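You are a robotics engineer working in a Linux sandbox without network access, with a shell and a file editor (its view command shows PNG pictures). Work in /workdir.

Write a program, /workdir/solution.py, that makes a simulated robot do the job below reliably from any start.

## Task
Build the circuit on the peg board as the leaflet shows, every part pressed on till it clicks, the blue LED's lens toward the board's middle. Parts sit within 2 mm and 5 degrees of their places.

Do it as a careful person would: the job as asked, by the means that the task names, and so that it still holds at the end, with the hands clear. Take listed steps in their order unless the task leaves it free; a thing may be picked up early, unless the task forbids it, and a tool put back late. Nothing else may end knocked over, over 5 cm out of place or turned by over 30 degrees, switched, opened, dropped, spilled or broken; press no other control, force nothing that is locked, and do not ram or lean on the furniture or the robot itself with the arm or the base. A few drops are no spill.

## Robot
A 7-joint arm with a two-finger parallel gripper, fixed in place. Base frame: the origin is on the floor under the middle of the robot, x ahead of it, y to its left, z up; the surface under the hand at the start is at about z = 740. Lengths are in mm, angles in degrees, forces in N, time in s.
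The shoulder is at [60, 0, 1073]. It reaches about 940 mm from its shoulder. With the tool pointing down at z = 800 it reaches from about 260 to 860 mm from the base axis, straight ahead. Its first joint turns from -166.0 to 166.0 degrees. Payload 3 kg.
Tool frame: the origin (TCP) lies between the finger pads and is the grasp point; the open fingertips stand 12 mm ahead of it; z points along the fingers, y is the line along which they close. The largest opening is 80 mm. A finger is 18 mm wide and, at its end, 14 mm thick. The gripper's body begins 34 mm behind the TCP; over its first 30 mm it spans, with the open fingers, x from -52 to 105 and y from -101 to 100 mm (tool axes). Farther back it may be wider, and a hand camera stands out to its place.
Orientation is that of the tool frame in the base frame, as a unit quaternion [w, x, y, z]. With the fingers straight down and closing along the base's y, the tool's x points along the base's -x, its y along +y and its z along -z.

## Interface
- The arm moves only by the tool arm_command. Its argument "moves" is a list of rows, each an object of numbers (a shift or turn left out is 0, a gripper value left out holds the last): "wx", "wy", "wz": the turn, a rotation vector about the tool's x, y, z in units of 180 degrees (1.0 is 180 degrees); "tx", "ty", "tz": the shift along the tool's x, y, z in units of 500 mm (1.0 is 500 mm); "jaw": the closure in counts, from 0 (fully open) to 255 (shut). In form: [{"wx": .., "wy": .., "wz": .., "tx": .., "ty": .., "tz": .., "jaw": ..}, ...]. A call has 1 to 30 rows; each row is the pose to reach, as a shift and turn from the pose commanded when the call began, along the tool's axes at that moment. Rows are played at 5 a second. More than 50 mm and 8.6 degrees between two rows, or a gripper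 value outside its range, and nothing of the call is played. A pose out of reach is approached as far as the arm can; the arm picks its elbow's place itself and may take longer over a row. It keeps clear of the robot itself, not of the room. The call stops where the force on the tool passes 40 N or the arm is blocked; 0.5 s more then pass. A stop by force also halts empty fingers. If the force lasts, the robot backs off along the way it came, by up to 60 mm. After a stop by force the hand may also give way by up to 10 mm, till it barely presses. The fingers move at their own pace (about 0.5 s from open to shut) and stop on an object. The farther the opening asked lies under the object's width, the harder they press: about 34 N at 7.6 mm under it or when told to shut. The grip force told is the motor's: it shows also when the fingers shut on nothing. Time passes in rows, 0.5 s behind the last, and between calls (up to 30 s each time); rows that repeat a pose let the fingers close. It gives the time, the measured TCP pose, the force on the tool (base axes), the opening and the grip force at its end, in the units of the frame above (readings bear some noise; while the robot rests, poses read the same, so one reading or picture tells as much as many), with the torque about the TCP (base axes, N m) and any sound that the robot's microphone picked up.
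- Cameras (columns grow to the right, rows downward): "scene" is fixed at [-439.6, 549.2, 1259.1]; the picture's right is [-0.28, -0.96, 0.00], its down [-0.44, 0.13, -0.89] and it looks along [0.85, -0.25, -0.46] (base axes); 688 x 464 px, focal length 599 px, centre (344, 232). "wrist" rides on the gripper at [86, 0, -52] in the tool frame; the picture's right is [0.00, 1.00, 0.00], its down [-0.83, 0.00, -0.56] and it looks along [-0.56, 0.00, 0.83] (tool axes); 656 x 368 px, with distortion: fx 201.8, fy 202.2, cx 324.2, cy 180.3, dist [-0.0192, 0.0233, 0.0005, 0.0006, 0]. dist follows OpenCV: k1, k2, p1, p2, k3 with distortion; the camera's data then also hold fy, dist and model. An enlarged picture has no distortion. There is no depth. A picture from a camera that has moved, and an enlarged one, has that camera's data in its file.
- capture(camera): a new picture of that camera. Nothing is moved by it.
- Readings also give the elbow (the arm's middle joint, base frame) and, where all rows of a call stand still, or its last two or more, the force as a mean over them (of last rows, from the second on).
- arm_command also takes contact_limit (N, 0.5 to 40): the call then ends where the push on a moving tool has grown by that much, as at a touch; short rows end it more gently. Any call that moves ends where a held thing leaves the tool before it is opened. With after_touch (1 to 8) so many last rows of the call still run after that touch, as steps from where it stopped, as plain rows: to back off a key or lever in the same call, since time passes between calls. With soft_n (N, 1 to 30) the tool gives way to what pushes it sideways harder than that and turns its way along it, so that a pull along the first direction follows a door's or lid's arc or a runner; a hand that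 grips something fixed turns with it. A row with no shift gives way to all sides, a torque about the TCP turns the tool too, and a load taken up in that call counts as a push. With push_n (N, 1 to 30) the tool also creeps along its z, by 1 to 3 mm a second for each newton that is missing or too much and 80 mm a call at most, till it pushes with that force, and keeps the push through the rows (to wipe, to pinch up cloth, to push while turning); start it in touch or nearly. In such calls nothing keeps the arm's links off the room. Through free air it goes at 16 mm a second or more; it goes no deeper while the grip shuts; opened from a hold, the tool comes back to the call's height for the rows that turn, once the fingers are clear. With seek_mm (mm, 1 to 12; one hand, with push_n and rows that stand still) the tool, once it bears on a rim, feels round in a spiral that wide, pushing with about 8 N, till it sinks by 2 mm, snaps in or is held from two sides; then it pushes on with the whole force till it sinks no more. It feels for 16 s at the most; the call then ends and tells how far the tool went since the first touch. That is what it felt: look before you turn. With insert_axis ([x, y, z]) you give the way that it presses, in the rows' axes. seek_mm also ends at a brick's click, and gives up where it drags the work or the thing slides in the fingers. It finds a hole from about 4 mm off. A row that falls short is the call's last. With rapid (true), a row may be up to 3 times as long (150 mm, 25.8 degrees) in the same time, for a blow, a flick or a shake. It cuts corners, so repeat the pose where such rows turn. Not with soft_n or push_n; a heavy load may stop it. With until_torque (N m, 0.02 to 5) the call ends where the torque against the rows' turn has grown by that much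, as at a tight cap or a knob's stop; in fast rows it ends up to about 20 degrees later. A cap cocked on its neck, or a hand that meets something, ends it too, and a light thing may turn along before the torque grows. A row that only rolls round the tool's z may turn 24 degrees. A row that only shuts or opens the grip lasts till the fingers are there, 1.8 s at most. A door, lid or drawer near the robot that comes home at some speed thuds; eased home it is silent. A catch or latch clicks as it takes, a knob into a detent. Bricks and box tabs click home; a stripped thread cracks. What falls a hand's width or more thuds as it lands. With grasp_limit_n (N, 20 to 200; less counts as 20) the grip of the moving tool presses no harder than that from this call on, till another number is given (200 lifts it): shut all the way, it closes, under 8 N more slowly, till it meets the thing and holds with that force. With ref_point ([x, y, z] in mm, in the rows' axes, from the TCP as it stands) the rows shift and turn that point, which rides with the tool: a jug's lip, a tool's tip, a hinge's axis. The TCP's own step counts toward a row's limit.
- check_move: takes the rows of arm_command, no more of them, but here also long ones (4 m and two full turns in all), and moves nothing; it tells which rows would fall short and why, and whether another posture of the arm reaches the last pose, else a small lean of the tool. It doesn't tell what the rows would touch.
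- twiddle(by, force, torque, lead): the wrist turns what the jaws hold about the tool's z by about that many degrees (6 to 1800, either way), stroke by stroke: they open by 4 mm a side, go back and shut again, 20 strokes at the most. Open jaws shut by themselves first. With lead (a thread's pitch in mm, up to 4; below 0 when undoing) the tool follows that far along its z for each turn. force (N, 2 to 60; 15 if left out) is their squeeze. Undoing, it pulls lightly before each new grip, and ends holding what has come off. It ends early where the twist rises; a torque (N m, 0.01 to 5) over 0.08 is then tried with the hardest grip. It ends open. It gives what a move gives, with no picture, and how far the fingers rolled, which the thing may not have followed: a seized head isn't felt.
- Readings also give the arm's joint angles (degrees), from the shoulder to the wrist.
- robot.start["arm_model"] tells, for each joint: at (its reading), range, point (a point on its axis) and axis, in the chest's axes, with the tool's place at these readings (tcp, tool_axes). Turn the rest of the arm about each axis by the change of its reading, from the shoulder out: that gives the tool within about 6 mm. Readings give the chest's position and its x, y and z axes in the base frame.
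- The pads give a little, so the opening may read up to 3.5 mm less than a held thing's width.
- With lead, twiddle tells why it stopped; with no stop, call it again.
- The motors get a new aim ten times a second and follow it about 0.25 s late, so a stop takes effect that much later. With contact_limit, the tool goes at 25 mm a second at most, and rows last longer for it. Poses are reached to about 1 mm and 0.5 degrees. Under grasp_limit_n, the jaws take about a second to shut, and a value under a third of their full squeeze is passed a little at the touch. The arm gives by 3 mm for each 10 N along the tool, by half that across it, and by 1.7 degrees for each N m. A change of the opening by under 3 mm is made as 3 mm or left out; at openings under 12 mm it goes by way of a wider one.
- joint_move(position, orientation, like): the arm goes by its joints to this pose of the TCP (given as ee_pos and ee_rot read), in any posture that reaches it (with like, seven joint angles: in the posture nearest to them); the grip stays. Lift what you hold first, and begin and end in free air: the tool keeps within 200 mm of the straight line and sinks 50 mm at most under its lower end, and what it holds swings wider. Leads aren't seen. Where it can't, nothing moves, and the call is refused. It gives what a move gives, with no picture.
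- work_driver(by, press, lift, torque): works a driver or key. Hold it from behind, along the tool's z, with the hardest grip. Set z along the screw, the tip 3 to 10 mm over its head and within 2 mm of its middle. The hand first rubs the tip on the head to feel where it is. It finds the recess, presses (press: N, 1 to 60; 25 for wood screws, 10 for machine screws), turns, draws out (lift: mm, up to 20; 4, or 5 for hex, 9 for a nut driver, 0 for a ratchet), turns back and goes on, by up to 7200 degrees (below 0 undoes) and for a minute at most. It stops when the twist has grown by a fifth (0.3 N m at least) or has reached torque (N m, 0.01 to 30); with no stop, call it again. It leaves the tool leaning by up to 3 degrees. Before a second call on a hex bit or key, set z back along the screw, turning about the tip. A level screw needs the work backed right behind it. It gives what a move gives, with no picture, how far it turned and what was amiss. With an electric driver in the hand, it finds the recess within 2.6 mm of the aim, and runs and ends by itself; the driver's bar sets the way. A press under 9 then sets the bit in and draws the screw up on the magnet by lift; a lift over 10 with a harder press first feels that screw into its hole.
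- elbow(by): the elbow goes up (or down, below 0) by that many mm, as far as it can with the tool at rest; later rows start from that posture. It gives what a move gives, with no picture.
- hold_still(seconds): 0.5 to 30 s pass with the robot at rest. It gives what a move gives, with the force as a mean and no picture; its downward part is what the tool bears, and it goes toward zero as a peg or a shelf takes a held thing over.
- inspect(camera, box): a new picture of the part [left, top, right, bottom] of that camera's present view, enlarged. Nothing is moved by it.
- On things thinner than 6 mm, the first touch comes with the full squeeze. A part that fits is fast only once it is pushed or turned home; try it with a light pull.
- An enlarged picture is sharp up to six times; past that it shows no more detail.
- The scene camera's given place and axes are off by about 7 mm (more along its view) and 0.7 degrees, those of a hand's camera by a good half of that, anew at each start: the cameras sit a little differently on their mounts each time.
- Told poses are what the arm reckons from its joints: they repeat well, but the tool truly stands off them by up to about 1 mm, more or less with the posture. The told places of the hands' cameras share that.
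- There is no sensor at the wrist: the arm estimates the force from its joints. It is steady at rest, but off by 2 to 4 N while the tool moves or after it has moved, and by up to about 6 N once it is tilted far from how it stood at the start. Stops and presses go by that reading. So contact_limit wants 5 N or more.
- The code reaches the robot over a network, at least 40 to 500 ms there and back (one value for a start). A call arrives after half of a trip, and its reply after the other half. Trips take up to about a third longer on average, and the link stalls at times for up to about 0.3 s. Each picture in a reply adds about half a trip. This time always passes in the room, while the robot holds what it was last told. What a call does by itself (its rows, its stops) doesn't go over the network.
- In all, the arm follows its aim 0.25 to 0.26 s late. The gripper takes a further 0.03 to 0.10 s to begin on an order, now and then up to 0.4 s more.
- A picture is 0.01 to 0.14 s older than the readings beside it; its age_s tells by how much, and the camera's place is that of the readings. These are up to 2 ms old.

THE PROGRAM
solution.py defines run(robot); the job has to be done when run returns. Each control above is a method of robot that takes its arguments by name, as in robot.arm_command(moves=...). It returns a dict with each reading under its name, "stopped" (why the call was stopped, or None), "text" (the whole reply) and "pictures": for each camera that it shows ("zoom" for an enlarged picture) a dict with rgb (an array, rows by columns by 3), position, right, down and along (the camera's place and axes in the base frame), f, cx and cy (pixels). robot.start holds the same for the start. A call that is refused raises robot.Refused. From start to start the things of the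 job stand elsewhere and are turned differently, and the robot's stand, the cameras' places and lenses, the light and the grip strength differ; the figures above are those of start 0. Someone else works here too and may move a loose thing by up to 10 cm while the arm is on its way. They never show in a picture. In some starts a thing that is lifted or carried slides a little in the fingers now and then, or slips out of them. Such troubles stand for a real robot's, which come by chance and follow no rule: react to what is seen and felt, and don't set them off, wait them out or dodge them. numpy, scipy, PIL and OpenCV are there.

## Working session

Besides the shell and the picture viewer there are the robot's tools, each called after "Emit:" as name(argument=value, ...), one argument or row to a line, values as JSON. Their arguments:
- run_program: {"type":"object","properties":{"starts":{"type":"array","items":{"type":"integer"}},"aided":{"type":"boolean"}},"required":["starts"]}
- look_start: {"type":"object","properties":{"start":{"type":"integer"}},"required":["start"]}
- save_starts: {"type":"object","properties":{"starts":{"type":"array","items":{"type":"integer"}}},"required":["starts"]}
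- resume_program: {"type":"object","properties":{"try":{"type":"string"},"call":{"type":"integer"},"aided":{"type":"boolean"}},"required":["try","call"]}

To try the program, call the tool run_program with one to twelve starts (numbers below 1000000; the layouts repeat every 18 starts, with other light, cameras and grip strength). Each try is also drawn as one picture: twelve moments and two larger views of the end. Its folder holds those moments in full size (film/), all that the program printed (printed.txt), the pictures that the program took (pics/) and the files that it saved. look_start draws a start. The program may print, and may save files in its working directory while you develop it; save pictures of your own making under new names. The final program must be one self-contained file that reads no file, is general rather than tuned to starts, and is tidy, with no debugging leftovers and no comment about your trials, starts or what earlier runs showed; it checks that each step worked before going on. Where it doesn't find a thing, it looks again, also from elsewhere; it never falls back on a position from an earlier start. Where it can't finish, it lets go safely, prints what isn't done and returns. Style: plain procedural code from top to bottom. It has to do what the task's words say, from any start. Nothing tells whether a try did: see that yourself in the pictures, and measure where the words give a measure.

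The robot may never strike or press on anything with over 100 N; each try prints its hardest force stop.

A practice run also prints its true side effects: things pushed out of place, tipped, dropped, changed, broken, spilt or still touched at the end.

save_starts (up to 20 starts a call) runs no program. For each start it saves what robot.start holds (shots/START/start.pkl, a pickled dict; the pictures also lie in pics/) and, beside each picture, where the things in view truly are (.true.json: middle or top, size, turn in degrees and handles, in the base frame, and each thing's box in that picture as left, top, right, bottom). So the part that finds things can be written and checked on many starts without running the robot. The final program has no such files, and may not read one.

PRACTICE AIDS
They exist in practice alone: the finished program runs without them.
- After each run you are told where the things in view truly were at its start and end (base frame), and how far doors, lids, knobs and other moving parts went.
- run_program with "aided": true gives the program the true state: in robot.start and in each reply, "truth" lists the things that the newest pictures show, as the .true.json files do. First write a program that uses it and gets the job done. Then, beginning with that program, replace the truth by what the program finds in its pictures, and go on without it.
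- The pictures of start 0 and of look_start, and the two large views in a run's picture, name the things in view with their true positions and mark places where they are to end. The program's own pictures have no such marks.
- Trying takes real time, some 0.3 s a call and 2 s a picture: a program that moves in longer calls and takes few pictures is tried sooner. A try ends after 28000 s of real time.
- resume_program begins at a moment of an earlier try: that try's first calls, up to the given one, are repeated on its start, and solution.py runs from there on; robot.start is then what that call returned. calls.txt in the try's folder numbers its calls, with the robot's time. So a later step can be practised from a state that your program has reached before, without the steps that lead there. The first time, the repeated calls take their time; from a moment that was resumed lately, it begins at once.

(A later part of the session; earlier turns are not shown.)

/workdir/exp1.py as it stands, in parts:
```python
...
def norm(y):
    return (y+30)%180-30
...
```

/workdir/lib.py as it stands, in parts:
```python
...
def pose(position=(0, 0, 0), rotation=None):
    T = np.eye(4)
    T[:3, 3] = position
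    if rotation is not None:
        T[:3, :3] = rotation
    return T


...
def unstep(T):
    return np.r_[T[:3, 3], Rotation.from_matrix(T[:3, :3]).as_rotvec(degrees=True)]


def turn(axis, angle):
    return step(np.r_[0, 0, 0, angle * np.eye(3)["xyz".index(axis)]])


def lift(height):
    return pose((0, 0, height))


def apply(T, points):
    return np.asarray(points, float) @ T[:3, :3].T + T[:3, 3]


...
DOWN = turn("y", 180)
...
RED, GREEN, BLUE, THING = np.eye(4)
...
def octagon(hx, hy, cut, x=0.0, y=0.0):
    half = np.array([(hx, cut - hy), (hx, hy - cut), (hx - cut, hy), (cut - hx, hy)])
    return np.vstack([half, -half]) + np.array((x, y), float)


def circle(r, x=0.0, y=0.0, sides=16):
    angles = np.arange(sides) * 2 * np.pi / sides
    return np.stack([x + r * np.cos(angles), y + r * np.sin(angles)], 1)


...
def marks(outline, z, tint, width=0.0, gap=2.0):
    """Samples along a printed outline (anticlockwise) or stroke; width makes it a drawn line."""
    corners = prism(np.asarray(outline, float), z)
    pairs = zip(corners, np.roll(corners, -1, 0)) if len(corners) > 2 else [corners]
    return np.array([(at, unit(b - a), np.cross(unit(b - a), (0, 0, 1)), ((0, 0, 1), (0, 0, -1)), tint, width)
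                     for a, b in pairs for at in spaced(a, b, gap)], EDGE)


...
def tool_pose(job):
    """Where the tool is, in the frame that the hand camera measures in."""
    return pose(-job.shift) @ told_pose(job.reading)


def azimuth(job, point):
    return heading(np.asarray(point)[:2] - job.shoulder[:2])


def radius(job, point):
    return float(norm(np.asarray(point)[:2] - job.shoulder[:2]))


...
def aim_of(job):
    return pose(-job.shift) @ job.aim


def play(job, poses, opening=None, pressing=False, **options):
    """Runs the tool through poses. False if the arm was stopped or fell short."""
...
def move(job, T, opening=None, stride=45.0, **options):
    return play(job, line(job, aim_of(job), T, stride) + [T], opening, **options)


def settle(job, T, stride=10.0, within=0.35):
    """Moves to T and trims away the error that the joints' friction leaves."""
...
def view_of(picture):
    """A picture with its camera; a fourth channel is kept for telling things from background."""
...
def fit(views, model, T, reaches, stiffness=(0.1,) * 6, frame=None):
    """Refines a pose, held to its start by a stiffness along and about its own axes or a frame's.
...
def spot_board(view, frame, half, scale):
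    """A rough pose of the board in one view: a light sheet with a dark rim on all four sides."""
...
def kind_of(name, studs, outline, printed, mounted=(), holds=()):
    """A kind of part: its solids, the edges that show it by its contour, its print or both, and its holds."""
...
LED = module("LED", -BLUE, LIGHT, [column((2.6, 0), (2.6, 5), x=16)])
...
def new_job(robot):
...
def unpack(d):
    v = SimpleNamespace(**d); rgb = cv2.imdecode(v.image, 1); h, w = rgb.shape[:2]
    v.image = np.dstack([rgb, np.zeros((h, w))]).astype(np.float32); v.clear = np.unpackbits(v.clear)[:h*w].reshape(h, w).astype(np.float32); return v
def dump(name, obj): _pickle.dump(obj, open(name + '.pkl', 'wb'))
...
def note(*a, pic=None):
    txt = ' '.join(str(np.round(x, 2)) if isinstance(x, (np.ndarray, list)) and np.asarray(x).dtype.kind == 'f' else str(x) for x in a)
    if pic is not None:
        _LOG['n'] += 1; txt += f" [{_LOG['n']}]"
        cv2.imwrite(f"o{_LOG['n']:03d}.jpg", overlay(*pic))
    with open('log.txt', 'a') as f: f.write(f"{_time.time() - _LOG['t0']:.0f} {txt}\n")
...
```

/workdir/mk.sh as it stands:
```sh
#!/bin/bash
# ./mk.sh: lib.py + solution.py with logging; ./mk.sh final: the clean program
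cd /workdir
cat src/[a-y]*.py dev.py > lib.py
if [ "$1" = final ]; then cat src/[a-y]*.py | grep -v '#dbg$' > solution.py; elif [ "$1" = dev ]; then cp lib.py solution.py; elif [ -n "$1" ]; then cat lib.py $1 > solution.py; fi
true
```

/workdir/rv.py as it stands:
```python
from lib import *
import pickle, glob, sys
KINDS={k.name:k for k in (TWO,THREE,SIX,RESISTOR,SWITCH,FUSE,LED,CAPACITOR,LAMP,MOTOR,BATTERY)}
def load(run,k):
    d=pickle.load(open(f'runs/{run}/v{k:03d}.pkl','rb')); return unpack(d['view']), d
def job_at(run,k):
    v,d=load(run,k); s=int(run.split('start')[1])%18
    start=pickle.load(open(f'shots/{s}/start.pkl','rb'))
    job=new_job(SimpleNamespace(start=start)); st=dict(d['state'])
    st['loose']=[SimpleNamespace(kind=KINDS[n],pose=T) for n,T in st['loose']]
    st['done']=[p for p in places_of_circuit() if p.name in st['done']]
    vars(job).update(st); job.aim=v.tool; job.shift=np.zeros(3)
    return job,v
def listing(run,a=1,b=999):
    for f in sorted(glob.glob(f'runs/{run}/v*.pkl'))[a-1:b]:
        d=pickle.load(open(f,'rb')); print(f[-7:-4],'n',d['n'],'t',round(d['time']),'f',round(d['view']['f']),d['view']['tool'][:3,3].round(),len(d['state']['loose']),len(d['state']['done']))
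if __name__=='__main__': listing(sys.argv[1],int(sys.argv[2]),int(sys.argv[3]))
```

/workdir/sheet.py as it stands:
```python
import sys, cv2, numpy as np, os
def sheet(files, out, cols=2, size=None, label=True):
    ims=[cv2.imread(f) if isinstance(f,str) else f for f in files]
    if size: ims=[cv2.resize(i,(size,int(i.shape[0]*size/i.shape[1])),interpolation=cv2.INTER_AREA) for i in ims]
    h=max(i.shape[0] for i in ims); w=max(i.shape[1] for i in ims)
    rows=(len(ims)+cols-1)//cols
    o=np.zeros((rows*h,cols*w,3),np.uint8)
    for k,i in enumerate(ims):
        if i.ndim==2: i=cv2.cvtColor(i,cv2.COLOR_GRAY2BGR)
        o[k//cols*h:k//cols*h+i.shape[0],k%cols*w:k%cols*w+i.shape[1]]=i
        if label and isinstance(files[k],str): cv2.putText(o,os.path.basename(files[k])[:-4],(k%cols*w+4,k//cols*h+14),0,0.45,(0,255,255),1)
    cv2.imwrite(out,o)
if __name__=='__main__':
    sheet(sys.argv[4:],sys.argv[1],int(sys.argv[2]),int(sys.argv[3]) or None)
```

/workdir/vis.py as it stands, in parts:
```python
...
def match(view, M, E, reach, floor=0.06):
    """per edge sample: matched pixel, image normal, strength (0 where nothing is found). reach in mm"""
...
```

View /workdir/view/a.jpg

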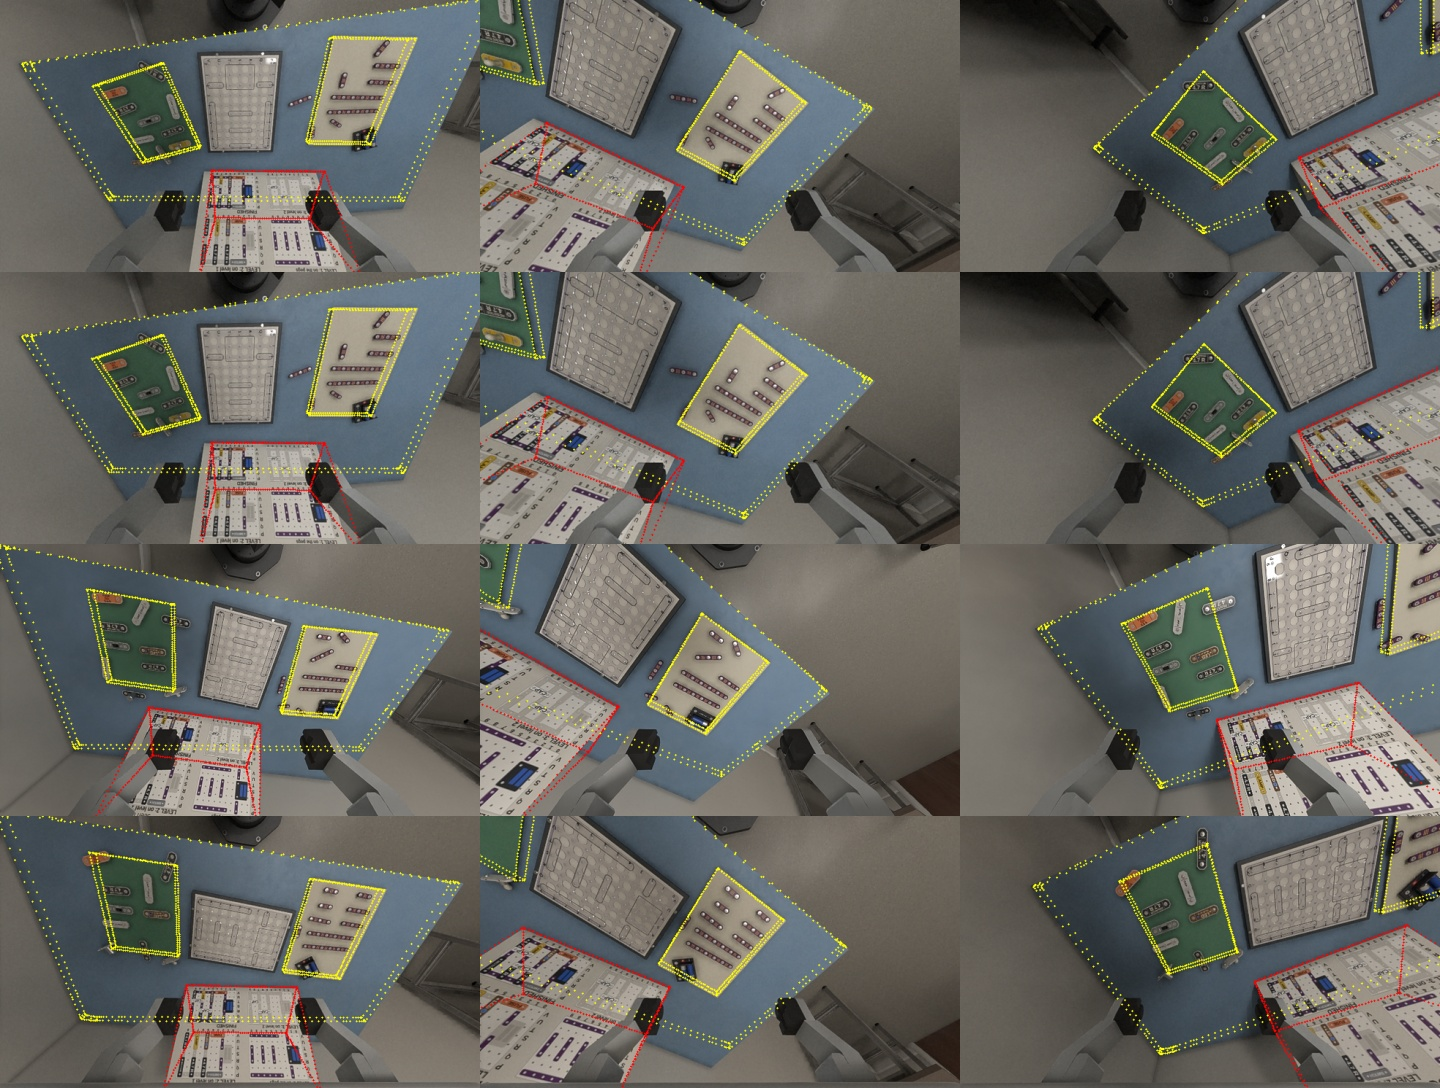

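```bash
cd /workdir && cat > exp12.py <<'E'


def run(robot):
    job = new_job(robot)
    rng = np.random.default_rng(1)
    def miss(T): return (tool_pose(job)[:3, 3] - T[:3, 3])
    def rt(T, v):
        a = turn('z', azimuth(job, T[:3, 3])); return apply(inv(a), v)
    for k in range(8):
        p = np.array([409, 456, 800.]) + np.r_[rng.uniform(-90, 90, 2), 0]
        T = pose(p) @ turn('z', 50 + rng.choice([0, 90, -90, 180]) ) @ DOWN
        out = []
        for mode in range(3):
            move(job, pose(np.r_[rng.uniform(-60, 60, 2), 50]) @ T); move(job, lift(50) @ T)
            move(job, lift(9) @ T, stride=20)
            if mode == 0:
                move(job, lift(3.5) @ T, stride=10); a = miss(lift(3.5) @ T); G = T
            elif mode == 1:
                settle(job, lift(3.5) @ T); a = miss(lift(3.5) @ T); G = lift(-3.5) @ aim_of(job)
            else:
                side = apply(turn('z', azimuth(job, p)), (0, 3, 0))
                G = T
                for it in range(2):
                    play(job, [pose(side) @ lift(9) @ G] * 2 + [lift(6) @ G, lift(3.5) @ G, lift(3.5) @ G]); a = miss(lift(3.5) @ T)
                    if it == 0: first = a; G = pose(-a) @ G
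                out.append(rt(T, first))
            play(job, [lift(2) @ G, lift(.3) @ G, lift(.3) @ G]); b = miss(lift(.3) @ T)
            out += [rt(T, a), rt(T, b), '|']
        note(k, round(radius(job, p)), *out)
    for p in ((302, 316, 775), (409, 456, 790), (470, 500, 790), (360, 400, 790)):
        T = pose(p) @ turn('z', 50) @ DOWN
        move(job, lift(40) @ aim_of(job), 0); move(job, lift(30) @ T, 0); move(job, T, 0)
        move(job, lift(-45) @ T, stride=1.5, contact_limit=6)
        C = tool_pose(job); move(job, lift(5) @ C)
        note('contact', round(radius(job, p)), C[:3, 3])
        r = apply(turn('z', azimuth(job, p)), (1, 0, 0))
        for slope in (0, -0.15, -0.3):
            move(job, lift(4) @ C); 
            for depth in (9,):
                play(job, [pose(slope * max(d, 0) * r) @ lift(-d) @ C for d in (*np.arange(-2, depth, 1.7), depth, depth, depth)], pressing=True)
                note('  slope', slope, depth, str(job.reading['stopped'])[:20], rt(C, job.reading['ft_force']), rt(C, miss(C)))
                play(job, [lift(-3) @ C, C, lift(3) @ C], pressing=True)
        move(job, lift(4) @ C)
        play(job, [lift(-d) @ C for d in np.arange(-2, 18, 1.5)], pressing=True, contact_limit=29)
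        note('  limit', job.reading['text'][:420].replace('\n', ' '))
        move(job, lift(8) @ C)
    move(job, lift(100) @ aim_of(job))
E
./mk.sh exp12.py
```

```text
(no output)
```

Emit:
run_program(
  starts=[4],
)

```text
start 4: the program ran to its end; ended at 340 s after 221 calls; force stops 2, the hardest at 40 N; side effects: none; picture: runs/014_start4/film.png
truly, at the start (base frame, mm): peg board middle [409.0, 456.0, 750.0], turned -48.0 degrees; battery block middle [289.0, 700.0, 757.0], turned 85.0 degrees; six-stud link middle [204.0, 663.0, 751.0], turned -43.0 degrees; six-stud link middle [173.0, 633.0, 751.0], turned -45.0 degrees; three-stud link middle [106.0, 639.0, 751.0], turned -47.0 degrees; three-stud link middle [180.0, 566.0, 751.0], turned -49.0 degrees; three-stud link middle [76.0, 609.0, 751.0], turned -46.0 degrees; two-stud link middle [148.0, 537.0, 751.0], turned -46.0 degrees; two-stud link middle [47.0, 577.0, 751.0], turned -49.0 degrees; two-stud link middle [117.0, 506.0, 751.0], turned -49.0 degrees; two-stud link middle [249.0, 559.0, 751.0], turned -136.0 degrees; slide switch module middle [639.0, 174.0, 751.0], turned -44.0 degrees; fuse module middle [576.0, 58.0, 749.0], turned 154.0 degrees; resistor module middle [440.0, 187.0, 749.0], turned -156.0 degrees; resistor module middle [602.0, 136.0, 751.0], turned -41.0 degrees; resistor module middle [691.0, 307.0, 749.0], turned 49.0 degrees
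truly, at the end (base frame, mm): peg board middle [409.0, 456.0, 750.0], turned -48.0 degrees; battery block middle [289.0, 700.0, 757.0], turned 85.0 degrees; six-stud link middle [204.0, 663.0, 751.0], turned -43.0 degrees; six-stud link middle [173.0, 633.0, 751.0], turned -45.0 degrees; three-stud link middle [106.0, 639.0, 751.0], turned -47.0 degrees; three-stud link middle [180.0, 566.0, 751.0], turned -49.0 degrees; three-stud link middle [76.0, 609.0, 751.0], turned -46.0 degrees; two-stud link middle [148.0, 537.0, 751.0], turned -46.0 degrees; two-stud link middle [47.0, 577.0, 751.0], turned -49.0 degrees; two-stud link middle [117.0, 506.0, 751.0], turned -49.0 degrees; two-stud link middle [249.0, 559.0, 751.0], turned -136.0 degrees; slide switch module middle [639.0, 174.0, 751.0], turned -44.0 degrees; fuse module middle [576.0, 58.0, 749.0], turned 154.0 degrees; resistor module middle [440.0, 187.0, 749.0], turned -156.0 degrees; resistor module middle [602.0, 136.0, 751.0], turned -41.0 degrees; resistor module middle [691.0, 307.0, 749.0], turned 49.0 degrees
```

```bash
cd /workdir && cut -d' ' -f2- runs/014_start4/log.txt | cut -c1-460
```

```text
0 642 [-1.   0.1  0.3] [-0.75  0.26 -0.1 ] | [ 0.08  0.09 -0.1 ] [ 0.22  0.06 -0.5 ] | [-0.56 -0.57  0.1 ] [ 0.11  0.59 -0.8 ] [ 0.11  0.59 -0.1 ] |
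1 567 [-1.25 -0.48  0.  ] [-0.28 -0.19 -0.6 ] | [ 0.39  0.05 -0.2 ] [0.3 0.  0.4] | [-0.69  0.16 -0.1 ] [-0.42  0.08  0.1 ] [-0.09 -0.32 -0.4 ] |
2 522 [-0.94 -0.31 -0.2 ] [-1.   -0.23 -0.7 ] | [-0.12  0.11 -0.2 ] [0.16 0.08 0.2 ] | [-0.68  0.16  0.3 ] [ 0.06 -0.26 -0.5 ] [-0.07 -0.11 -0.5 ] |
3 548 [-0.74  0.18  0.4 ] [-0.81  0.12 -0.3 ] | [-0.07 -0.29  0.3 ] [ 0.08 -0.3  -0.3 ] | [-1.18 -0.06 -0.2 ] [0.35 0.46 0.2 ] [ 0.35  0.46 -0.4 ] |
4 647 [-0.87  0.18 -0.1 ] [-0.95  0.12 -0.2 ] | [0.47 0.01 0.7 ] [0.41 0.09 0.4 ] | [-0.6   0.49 -0.1 ] [-0.22 -0.23  0.3 ] [-0.06 -0.11  0.  ] |
5 601 [-0.35  0.05 -0.2 ] [-0.37  0.27 -0.4 ] | [ 0.13  0.21 -0.3 ] [ 0.15 -0.01 -0.1 ] | [-1.26 -0.38 -0.3 ] [ 0.35  0.23 -0.3 ] [ 0.28 -0.04  0.2 ] |
6 567 [-1.25 -0.58 -0.4 ] [-1.11 -0.43 -0.3 ] | [ 0.73  0.13 -0.4 ] [0.73 0.27 0.4 ] | [-1.11 -0.43  0.2 ] [0.31 0.27 0.2 ] [ 0.45  0.56 -0.3 ] |
7 480 [-1.1  -0.36 -0.2 ] [-1.33 -0.56  0.6 ] | [ 0.4  -0.28 -0.1 ] [ 0.2  -0.05 -0.4 ] | [-1.33 -0.56 -0.3 ] [-0.26  0.34  0.8 ] [-0.55  0.23  0.3 ] |
contact 398 [301.1 315.1 752.1]
  slope 0 9 None [-6.78 -0.53 27.3 ] [-0.28  0.04  0.  ]
  slope -0.15 9 stopped in row 4: th [0.12 0.34 1.  ] [-0.58 -0.07  0.6 ]
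  slope -0.3 9 stopped in row 4: th [ 0.64 -0.51  0.2 ] [-0.34  0.12  0.4 ]
  limit time: 248.9 ee_pos: [301.5, 314.1, 752.2] ee_rot: [0.0, -0.421, 0.907, 0.0] ft_force: [0.0, -0.2, 3.8] torque: [-0.03, 0.08, 0.06] opening: 0.0 gripper_force: 0.5 joint angles: [33.0, 23.3, 11.5, 151.2, -36.7, 7.5, 30.2] elbow: [218.0, 122.0, 1331.0] joints allow a turn about the tool's z of: [160.0, -260.0] chest position: [0.0, 0.0, 1072.9] chest axes: [[1.0, 0.0, 0.0], [0.0, 1.0, 0.0], [0.0, 0.0, 1.0]] stops so fa
contact 574 [408.7 457.7 771.6]
  slope 0 9 None [-6.99 -1.05 20.3 ] [ 0.   0.  -0.3]
  slope -0.15 9 None [-2.84 -0.4  19.2 ] [-0.46  0.28 -0.5 ]
  slope -0.3 9 None [ 0.97 -1.27 17.9 ] [-0.62  0.16 -0.1 ]
  limit time: 278.3 ee_pos: [408.3, 457.3, 771.6] ee_rot: [-0.003, -0.425, 0.905, 0.006] ft_force: [0.3, -0.9, 4.5] torque: [-0.04, 0.22, 0.2] opening: 0.0 gripper_force: 0.0 joint angles: [29.5, 36.9, 21.4, 119.1, -25.9, 28.5, 19.7] elbow: [263.9, 150.1, 1279.9] joints allow a turn about the tool's z of: [150.0, -250.0] chest position: [-0.1, -0.1, 1072.9] chest axes: [[1.0, 0.0, 0.0001], [0.0, 1.0, 0.0001], [-0.0001, -0.00
contact 647 [469.7 499.2 771.7]
  slope 0 9 None [-8.24 -0.68 19.  ] [-0.31 -0.25 -0.4 ]
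  slope -0.15 9 None [-6.02 -1.97 18.3 ] [-0.28  0.03 -0.6 ]
  slope -0.3 9 None [-0.08 -0.06 16.  ] [ 0.14 -0.01 -0.6 ]
  limit time: 307.2 ee_pos: [469.0, 499.5, 771.4] ee_rot: [0.005, -0.42, 0.907, -0.004] ft_force: [-1.2, -0.8, 4.5] torque: [-0.12, 0.06, 0.17] opening: 0.0 gripper_force: 0.1 joint angles: [32.0, 44.8, 19.6, 102.8, -24.7, 36.3, 16.7] elbow: [280.9, 171.2, 1242.0] joints allow a turn about the tool's z of: [150.0, -240.0] chest position: [-0.1, -0.1, 1072.9] chest axes: [[1.0, 0.0, 0.0001], [0.0, 1.0, 0.0001], [-0.0001, -0.0
contact 500 [360.6 399.9 769.2]
  slope 0 9 None [-8.86 -0.53 23.7 ] [-0.08 -0.06 -0.3 ]
  slope -0.15 9 None [-4.16 -1.12 23.7 ] [-0.04 -0.28 -0.3 ]
  slope -0.3 9 None [-0.22  0.46 22.  ] [ 0.06 -0.08 -0.2 ]
  limit time: 336.9 ee_pos: [360.9, 399.5, 769.0] ee_rot: [-0.001, -0.424, 0.906, -0.001] ft_force: [1.0, 0.4, 0.8] torque: [-0.14, 0.05, 0.14] opening: 0.0 gripper_force: 0.3 joint angles: [30.5, 29.1, 18.7, 134.0, -26.8, 20.5, 22.2] elbow: [238.1, 134.7, 1310.9] joints allow a turn about the tool's z of: [160.0, -260.0] chest position: [0.0, 0.0, 1072.9] chest axes: [[1.0, 0.0, 0.0], [0.0, 1.0, 0.0], [0.0, 0.0, 1.0]] stops
```

```bash
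cd /workdir && python sheet.py view/a.jpg 2 0 runs/013_start0/o120.jpg runs/013_start0/o115.jpg runs/013_start2/o006.jpg runs/013_start2/o005.jpg runs/013_start0/o098.jpg runs/013_start4/o048.jpg
```

```text
(no output)
```

View /workdir/view/a.jpg

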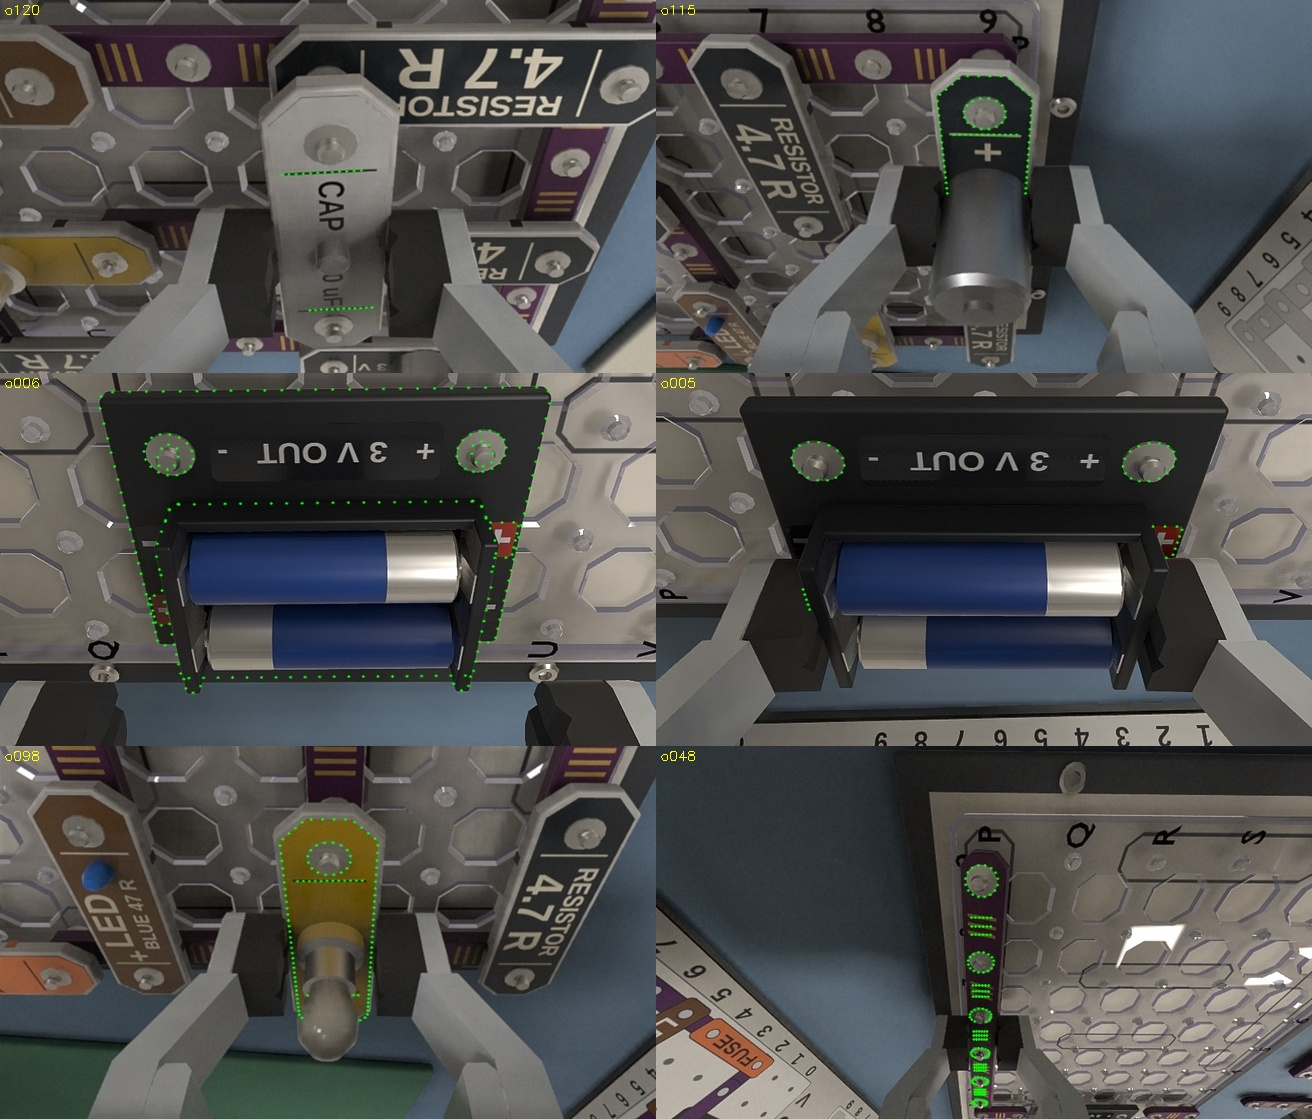

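```bash
cd /workdir && cat > t16.py <<'E'
from lib import *
import pickle, json, glob, time
for s in range(18):
    st=pickle.load(open(f'shots/{s}/start.pkl','rb'))
    tr=json.load(open(glob.glob(f'shots/{s}/pics/*scene.true.json')[0]))
    things=tr if isinstance(tr,list) else tr.get('things',tr)
    b=[t for t in things if 'board' in json.dumps(t)][0]
    mid=np.array(b.get('middle') or b.get('top'))
    job=new_job(SimpleNamespace(start=st)); out=[]
    v=view_of(st['pictures']['wrist']); t=time.process_time()
    T=spot_board(v,pose((*st['ee_pos'][:2],753)),(450,450),0.3); out.append((round(norm(T[:2,3]-mid[:2])),round(time.process_time()-t,1)))
    v=view_of(st['pictures']['scene']); t=time.process_time()
    T=spot_board(v,pose((*st['ee_pos'][:2],753)),(450,450),0.25); out.append((round(norm(T[:2,3]-mid[:2])),round(time.process_time()-t,1)))
    print(s,np.round(st['ee_pos']),mid[:2].round(),out)
E
python t16.py
```

```text
Traceback (most recent call last):
  File "/workdir/t16.py", line 11, in <module>
    T=spot_board(v,pose((*st['ee_pos'][:2],753)),(450,450),0.3); out.append((round(norm(T[:2,3]-mid[:2])),round(time.process_time()-t,1)))
                                                                                                ~~~^^^^
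IndexError: too many indices for array: array is 0-dimensional, but 1 were indexed
```

```bash
cd /workdir && head -c 500 shots/0/pics/*scene.true.json; echo; sed -i "s/    mid=np.array.*/    mid=np.array([v for v in b.values() if isinstance(v,list) and len(v)==3][0])/" t16.py; python t16.py
```

```text
{"time_s": 0.0, "things": [{"name": "peg board", "centre": [408.0, 313.0, 750.0], "size": [310.0, 226.0, 20.0], "yaw": 54.0, "tilt": 0, "foot_top_z": [740.0, 759.0], "box": [222, 226, 438, 328]}, {"name": "battery block", "centre": [268.0, 640.0, 757.0], "size": [78.0, 63.0, 21.0], "yaw": -47.0, "tilt": 0, "foot_top_z": [746.0, 767.0], "box": [95, 326, 171, 378]}, {"name": "six-stud link", "centre": [249.0, 557.0, 751.0], "size": [154.0, 13.0, 10.0], "yaw": -47.0, "tilt": 0, "foot_top_z": [746.0
0 [ 450.  218. 1053.] [408. 313.] [(7, 1.2), (42, 0.9)]
1 [ 395. -302.  984.] [540.  75.] [(7, 1.1), (8, 0.9)]
2 [492. 226. 989.] [372. 437.] [(541, 1.1), (6, 0.8)]
3 [ 300. -275. 1008.] [561.  32.] [(5, 1.1), (25, 0.9)]
4 [  23.  487. 1050.] [409. 456.] [(8, 1.1), (6, 0.8)]
5 [ 124.  379. 1080.] [438. 295.] [(10, 1.1), (13, 0.8)]
6 [ 388.  222. 1035.] [417. 444.] [(3, 1.1), (5, 0.8)]
7 [ 423.  130. 1065.] [501. 446.] [(20, 1.1), (18, 0.8)]
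8 [ 130.  540. 1008.] [418. 440.] [(4, 1.1), (22, 0.8)]
9 [526.  63. 992.] [350. 442.] [(232, 1.1), (23, 0.8)]
10 [ 121.  536. 1086.] [412. 384.] [(3, 1.1), (9, 0.8)]
11 [ 552.   15. 1039.] [358. 475.] [(264, 1.1), (63, 0.9)]
12 [  41.  464. 1027.] [355. 455.] [(4, 1.1), (21, 0.8)]
13 [ 194.  500. 1089.] [470. 364.] [(8, 1.1), (27, 0.8)]
14 [ 425.  230. 1023.] [399. 435.] [(3, 1.1), (61, 0.8)]
15 [ 395.  282. 1010.] [391. 438.] [(6, 1.1), (42, 0.8)]
16 [ 520.   35. 1028.] [440. 489.] [(35, 1.2), (39, 0.8)]
17 [ 511.  188. 1036.] [465. 477.] [(306, 1.1), (37, 0.8)]
```

```bash
cd /workdir && for s in 0 5 2 4; do grep " close " runs/013_start$s/log.txt | cut -d' ' -f3- | tr '\n' ';' | cut -c1-700; echo; done; grep -B3 -A3 "press  stopped" runs/013_start[45]/log.txt | cut -c1-150;  grep "== transfer\|landing\|no plan\|failed" runs/013_start5/log.txt | cut -c1-150
```

```text
0.94 [ 0.02 -0.24 -0.06];0.93 [ 0.43 -0.08  0.09];0.94 [-0.36 -0.02  0.04];0.89 [-0.2   0.22  0.25];0.92 [ 0.16  0.17 -0.12];0.8 [-0.07 -0.22 -0.05];0.79 [ 0.12 -0.17  0.18];0.78 [-0.08 -0.04 -0.04];0.82 [0.09 0.02 0.09];0.87 [ 0.08 -0.18 -0.27];0.73 [ 0.05 -0.07 -0.03];0.86 [-0.14  0.08  0.09];0.83 [0.03 0.13 0.05];0.75 [-0.02  0.06  0.1 ];0.9 [ 0.07  0.13 -0.12];0.71 [ 0.11 -0.03  0.22];0.9 [ 0.21  0.2  -0.22];0.79 [ 0.04 -0.17  0.14];0.88 [-0.32  0.03 -0.02];0.92 [ 0.02 -0.12 -0.17];

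0.93 [ 0.34 -0.1  -0.01];0.89 [-0.03  0.11  0.37];0.86 [ 0.01 -0.21 -0.11];0.95 [ 0.03 -0.02  0.31];0.94 [-0.04  0.04 -0.17];0.85 [ 0.26 -0.17 -0.02];0.87 [ 0.09  0.27 -0.26];0.88 [-0.08  0.06 -0.05];0.89 [ 0.25 -0.01 -0.46];0.85 [-0.19 -0.01  0.25];0.88 [-0.2   0.23  0.09];0.9 [-0.04 -0.07 -0.21];0.92 [-0.07  0.16  0.21];0.74 [ 0.02 -0.18  0.02];0.79 [ 0.05 -0.12 -0.05];0.82 [-0.01 -0.2  -0.06];0.89 [-0.09 -0.    0.12];0.89 [-0.11 -0.07 -0.19];0.87 [ 0.19  0.14 -0.3 ];0.9 [ 0.02 -0.12  0.11];

0.95 [ 0.21 -0.09  0.13];0.84 [-0.15  0.2   0.16];0.78 [0.3  0.07 0.06];0.97 [-0.18 -0.24  0.35];0.92 [ 0.09  0.17 -0.22];0.77 [ 0.17  0.28 -0.03];0.8 [ 0.3  -0.05  0.08];

0.96 [-0.12  0.01  0.01];0.91 [ 0.35  0.21 -0.07];0.91 [ 0.22 -0.07  0.02];0.94 [-0.23 -0.15  0.25];0.89 [-0.45  0.01  0.11];0.89 [-0.11  0.09  0.22];0.88 [ 0.06 -0.02  0.06];0.96 [-0.15  0.16  0.26];0.89 [ 0.06  0.25 -0.09];

runs/013_start5/log.txt-223   seat 1.0 [-0.63  0.14 -0.01 -0.08 -0.11] 0.95 [ 2.33 -1.77] [0.38] [10]
runs/013_start5/log.txt-232   seat 0.95 [-0.01 -0.   -0.    0.   -0.04] 0.95 [ 1.71 -1.03] [0.75] [11]
runs/013_start5/log.txt-236   seat 0.95 [ 0.04 -0.02 -0.    0.01  0.09] 0.98 [ 0.84 -0.48] [0.4] [12]
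runs/013_start5/log.txt:245 press  stopped in row 6: the force on [ 0.51  0.72 -2.91] [-1.8   0.12 -2.03  0.5  -0.19 -0.23]
runs/013_start5/log.txt-249   seat 0.95 [-0.32  0.    0.03  0.18 -0.05] 0.98 [ 0.39 -0.35] [1.13] [13]
runs/013_start5/log.txt-258 press snap None [  7.27   6.45 -26.98] [ 2.2  -1.19 -0.56  0.45  0.14  0.23]
runs/013_start5/log.txt-261   truth [-2.98  0.46  1.29]
917 == transfer two-stud link T2-U2 [351.91 529.35 753.84] tilt 1 [1. 0. 0.] [ 0.   0.  -2.1] 51.2 cost 3.6 lean 0
941 landing [277.75 576.97 753.66] tilt 0 lean 1
1005 == transfer LED V5-T5 [811.95 139.9  750.23] tilt 6 [0. 1. 0.] [-6.   0.  -2.1] 31.2 cost 2.7 lean 0
1020 descent failed None [ 0.4   0.38 -0.33  0.08  0.41  0.31]
1050 == transfer LED V5-T5 [811.07 140.4  750.7 ] tilt 6 [0. 1. 0.] [ 0.   0.  -2.1] 31.2 cost 2.4 lean 0
1072 landing [647.13  53.35 753.66] tilt 0 lean 5
1128 == transfer motor P9-R9 [727.48 187.93 758.06] tilt 91 [1. 0. 0.] [ 0.  0. 17.] 28.8 cost 7.4 lean 27
1148 landing [647.13  53.35 753.88] tilt 3 lean 61
1167 == transfer motor P9-R9 [644.57  55.12 754.58] tilt 21 [1. 0. 0.] [ 0.  0. 12.] 28.8 cost 3.1 lean 0
1183 landing [647.13  53.35 753.66] tilt 0 lean 21
```

```bash
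cd /workdir && cat > t17.py <<'E'
from rv import *
import re, os
def nums(s): return [np.array([float(x) for x in m.split()]) for m in re.findall(r'\[([-\d\. e]+)\]',s)]
if not os.path.exists('/tmp/held.pkl'):
    out=[]
    for run in ('013_start0','013_start5','013_start2','013_start4'):
        V={}
        for f in sorted(glob.glob(f'runs/{run}/v*.pkl')):
            d=pickle.load(open(f,'rb')); V[d['n']+1]=d['view']
        for blk in open(f'runs/{run}/log.txt').read().split('== ')[1:]:
            L=blk.split('\n'); seats=[l for l in L if ' seat ' in l]; tr=[l for l in L if 'truth' in l]
            if len(seats)!=1 or not tr: continue
            name=re.match(r'direct (.*) \w\d-',L[0]).group(1)
            g=nums([l for l in L if 'gripped' in l][0])[0]; a,b,p,n=nums(seats[0])
            fair,share=map(float,re.findall(r' (\d\.\d+) \[',seats[0]))
            kept=np.array([a[0]+a[3]*np.pi/180*g[2],a[2]])
            est=kept if abs(b[1]-kept[1])<1 and fair>share-.15 else b
            t=nums(tr[0])[0]
            out.append((run,name,g,g[[0,2]]+est+t[[0,2]],V[int(n[0])]))
    pickle.dump(out,open('/tmp/held.pkl','wb'))
D=[(r,n,g,t,unpack(v)) for r,n,g,t,v in pickle.load(open('/tmp/held.pkl','rb'))]
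def test(label,fn):
    E={}
    for r,n,g,t,v in D:
        k=KINDS[n]; held=pose(g)@DOWN
        best=max((fn(v,k,held@turn('z',f)) for f in ((0,180) if k is LED else (0,))),key=lambda f:f[1])
        H=inv(v.tool)@best[0]; E.setdefault(n if 'link' in n else 'module',[]).append(np.r_[H[[0,2],3]-t,unstep(H@inv(held))[4] if abs(unstep(H@inv(held))[5])<20 else 0])
    print(label,' | '.join(f"{n[:5]} {len(e)} m{np.mean(e,0)} s{np.std(e,0)}" for n,e in E.items()))
if __name__=='__main__':
  for sz,sp in ((1,1),(1,3),(1,10),(1,30),(3,10),(3,30)):
    test((sz,sp),lambda v,k,h:max((fit([v],k.print,v.tool@pose((x,0,z))@h,(3,2,1,.6),(.1,.1,sz,.3,sp,3),v.tool) for x,z in ((0,0),(0,-1.5))),key=lambda f:f[1]))
E
python t17.py
```

```text
(1, 1) two-s 8 m[ 1.12 -0.81  0.19] s[0.57 0.51 0.4 ] | six-s 5 m[ 0.02  0.3  -0.1 ] s[0.28 0.2  0.13] | three 6 m[ 0.99 -0.31  0.17] s[0.46 0.38 0.24] | modul 18 m[ 0.09  0.03 -0.21] s[0.18 0.39 0.32]
(1, 3) two-s 8 m[ 0.89 -0.65  0.05] s[0.39 0.31 0.16] | six-s 5 m[ 0.04  0.29 -0.09] s[0.29 0.2  0.11] | three 6 m[ 0.8  -0.19  0.08] s[0.38 0.39 0.13] | modul 18 m[ 0.12  0.05 -0.09] s[0.18 0.34 0.12]
(1, 10) two-s 8 m[ 0.83 -0.61 -0.  ] s[0.49 0.26 0.02] | six-s 5 m[ 0.08  0.25 -0.04] s[0.28 0.19 0.05] | three 6 m[ 0.63 -0.08  0.01] s[0.43 0.38 0.03] | modul 18 m[ 0.18  0.03 -0.03] s[0.23 0.34 0.05]
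(1, 30) two-s 8 m[ 0.89 -0.65  0.  ] s[0.47 0.3  0.  ] | six-s 5 m[ 0.11  0.22 -0.01] s[0.28 0.19 0.01] | three 6 m[ 0.59 -0.05  0.  ] s[0.45 0.41 0.  ] | modul 18 m[ 0.22  0.   -0.  ] s[0.28 0.34 0.01]
(3, 10) two-s 8 m[-0.12  0.02 -0.08] s[0.49 0.56 0.06] | six-s 5 m[ 0.08  0.25 -0.04] s[0.27 0.16 0.05] | three 6 m[ 0.28  0.15 -0.06] s[0.37 0.36 0.06] | modul 18 m[ 0.22 -0.02 -0.03] s[0.27 0.35 0.06]
(3, 30) two-s 8 m[-0.04 -0.03 -0.01] s[0.45 0.51 0.01] | six-s 5 m[ 0.1   0.22 -0.01] s[0.28 0.16 0.01] | three 6 m[ 0.37  0.1  -0.01] s[0.37 0.36 0.01] | modul 18 m[ 0.24 -0.03 -0.01] s[0.31 0.35 0.01]
```

```bash
cd /workdir && cat > t18.py <<'E'
from t17 import *
import t17
def mk(count,r,z):
    studs = 28 * (np.arange(count) - (count - 1) / 2)
    printed = [marks(circle(r, x), z, GREEN) for x in studs]
    printed += [marks([(x + d, -3.5), (x + d, 3.5)], 0, GREEN, 1.0, 1.2) for x in studs[:-1] for d in (11, 14, 17)]
    return kind_of('x', studs, octagon(studs[-1] + 7.1, 6.5, 3.7), printed)
for r,z in ((4.48,.3),(4.55,.3),(4.48,.57),(4.55,.57)):
    for n,c in (('two-stud link',2),('three-stud link',3),('six-stud link',6)): KINDS[n]=mk(c,r,z)
    for sz,sp in ((1,5),(2,5)):
        test((r,z,sz,sp),lambda v,k,h:max((fit([v],k.print,v.tool@pose((x,0,z))@h,(3,2,1,.6),(.1,.1,sz,.3,sp,3),v.tool) for x,z in ((0,-.5),)),key=lambda f:f[1]))
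E
python t18.py | cut -c1-190
```

```text
(4.48, 0.3, 1, 5) two-s 8 m[ 0.93 -0.67  0.03] s[0.44 0.31 0.07] | six-s 5 m[ 0.05  0.27 -0.07] s[0.28 0.19 0.09] | three 6 m[ 0.71 -0.13  0.05] s[0.43 0.4  0.06] | modul 18 m[ 0.16  0.03 -0
(4.48, 0.3, 2, 5) two-s 8 m[ 0.42 -0.34 -0.08] s[0.45 0.31 0.1 ] | six-s 5 m[ 0.06  0.26 -0.07] s[0.29 0.2  0.09] | three 6 m[ 0.59 -0.05  0.  ] s[0.39 0.37 0.11] | modul 18 m[ 0.2  -0.01 -0
(4.55, 0.3, 1, 5) two-s 8 m[ 0.54 -0.42 -0.04] s[0.52 0.29 0.07] | six-s 5 m[ 0.01  0.32 -0.11] s[0.27 0.18 0.09] | three 6 m[ 0.57 -0.04 -0.01] s[0.42 0.41 0.06] | modul 18 m[ 0.16  0.03 -0
(4.55, 0.3, 2, 5) two-s 8 m[ 0.13 -0.14 -0.13] s[0.51 0.32 0.12] | six-s 5 m[ 0.02  0.3  -0.1 ] s[0.28 0.19 0.08] | three 6 m[ 0.48  0.03 -0.04] s[0.41 0.4  0.1 ] | modul 18 m[ 0.2  -0.01 -0
(4.48, 0.57, 1, 5) two-s 8 m[ 1.03 -0.63  0.01] s[0.45 0.42 0.04] | six-s 5 m[ 0.1   0.3  -0.02] s[0.27 0.2  0.1 ] | three 6 m[ 0.81 -0.14  0.03] s[0.38 0.38 0.05] | modul 18 m[ 0.16  0.03 -
(4.48, 0.57, 2, 5) two-s 8 m[ 0.23 -0.1  -0.06] s[0.48 0.4  0.07] | six-s 5 m[ 0.11  0.28 -0.02] s[0.28 0.2  0.09] | three 6 m[ 0.67 -0.04 -0.01] s[0.34 0.36 0.09] | modul 18 m[ 0.2  -0.01 -
(4.55, 0.57, 1, 5) two-s 8 m[ 0.87 -0.53 -0.04] s[0.5  0.36 0.05] | six-s 5 m[ 0.05  0.34 -0.06] s[0.27 0.19 0.09] | three 6 m[ 0.75 -0.1   0.01] s[0.43 0.44 0.05] | modul 18 m[ 0.16  0.03 -
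(4.55, 0.57, 2, 5) two-s 8 m[ 0.17 -0.06 -0.13] s[0.6  0.43 0.08] | six-s 5 m[ 0.06  0.33 -0.05] s[0.27 0.19 0.08] | three 6 m[ 0.62 -0.01 -0.03] s[0.38 0.4  0.09] | modul 18 m[ 0.2  -0.01 -
```

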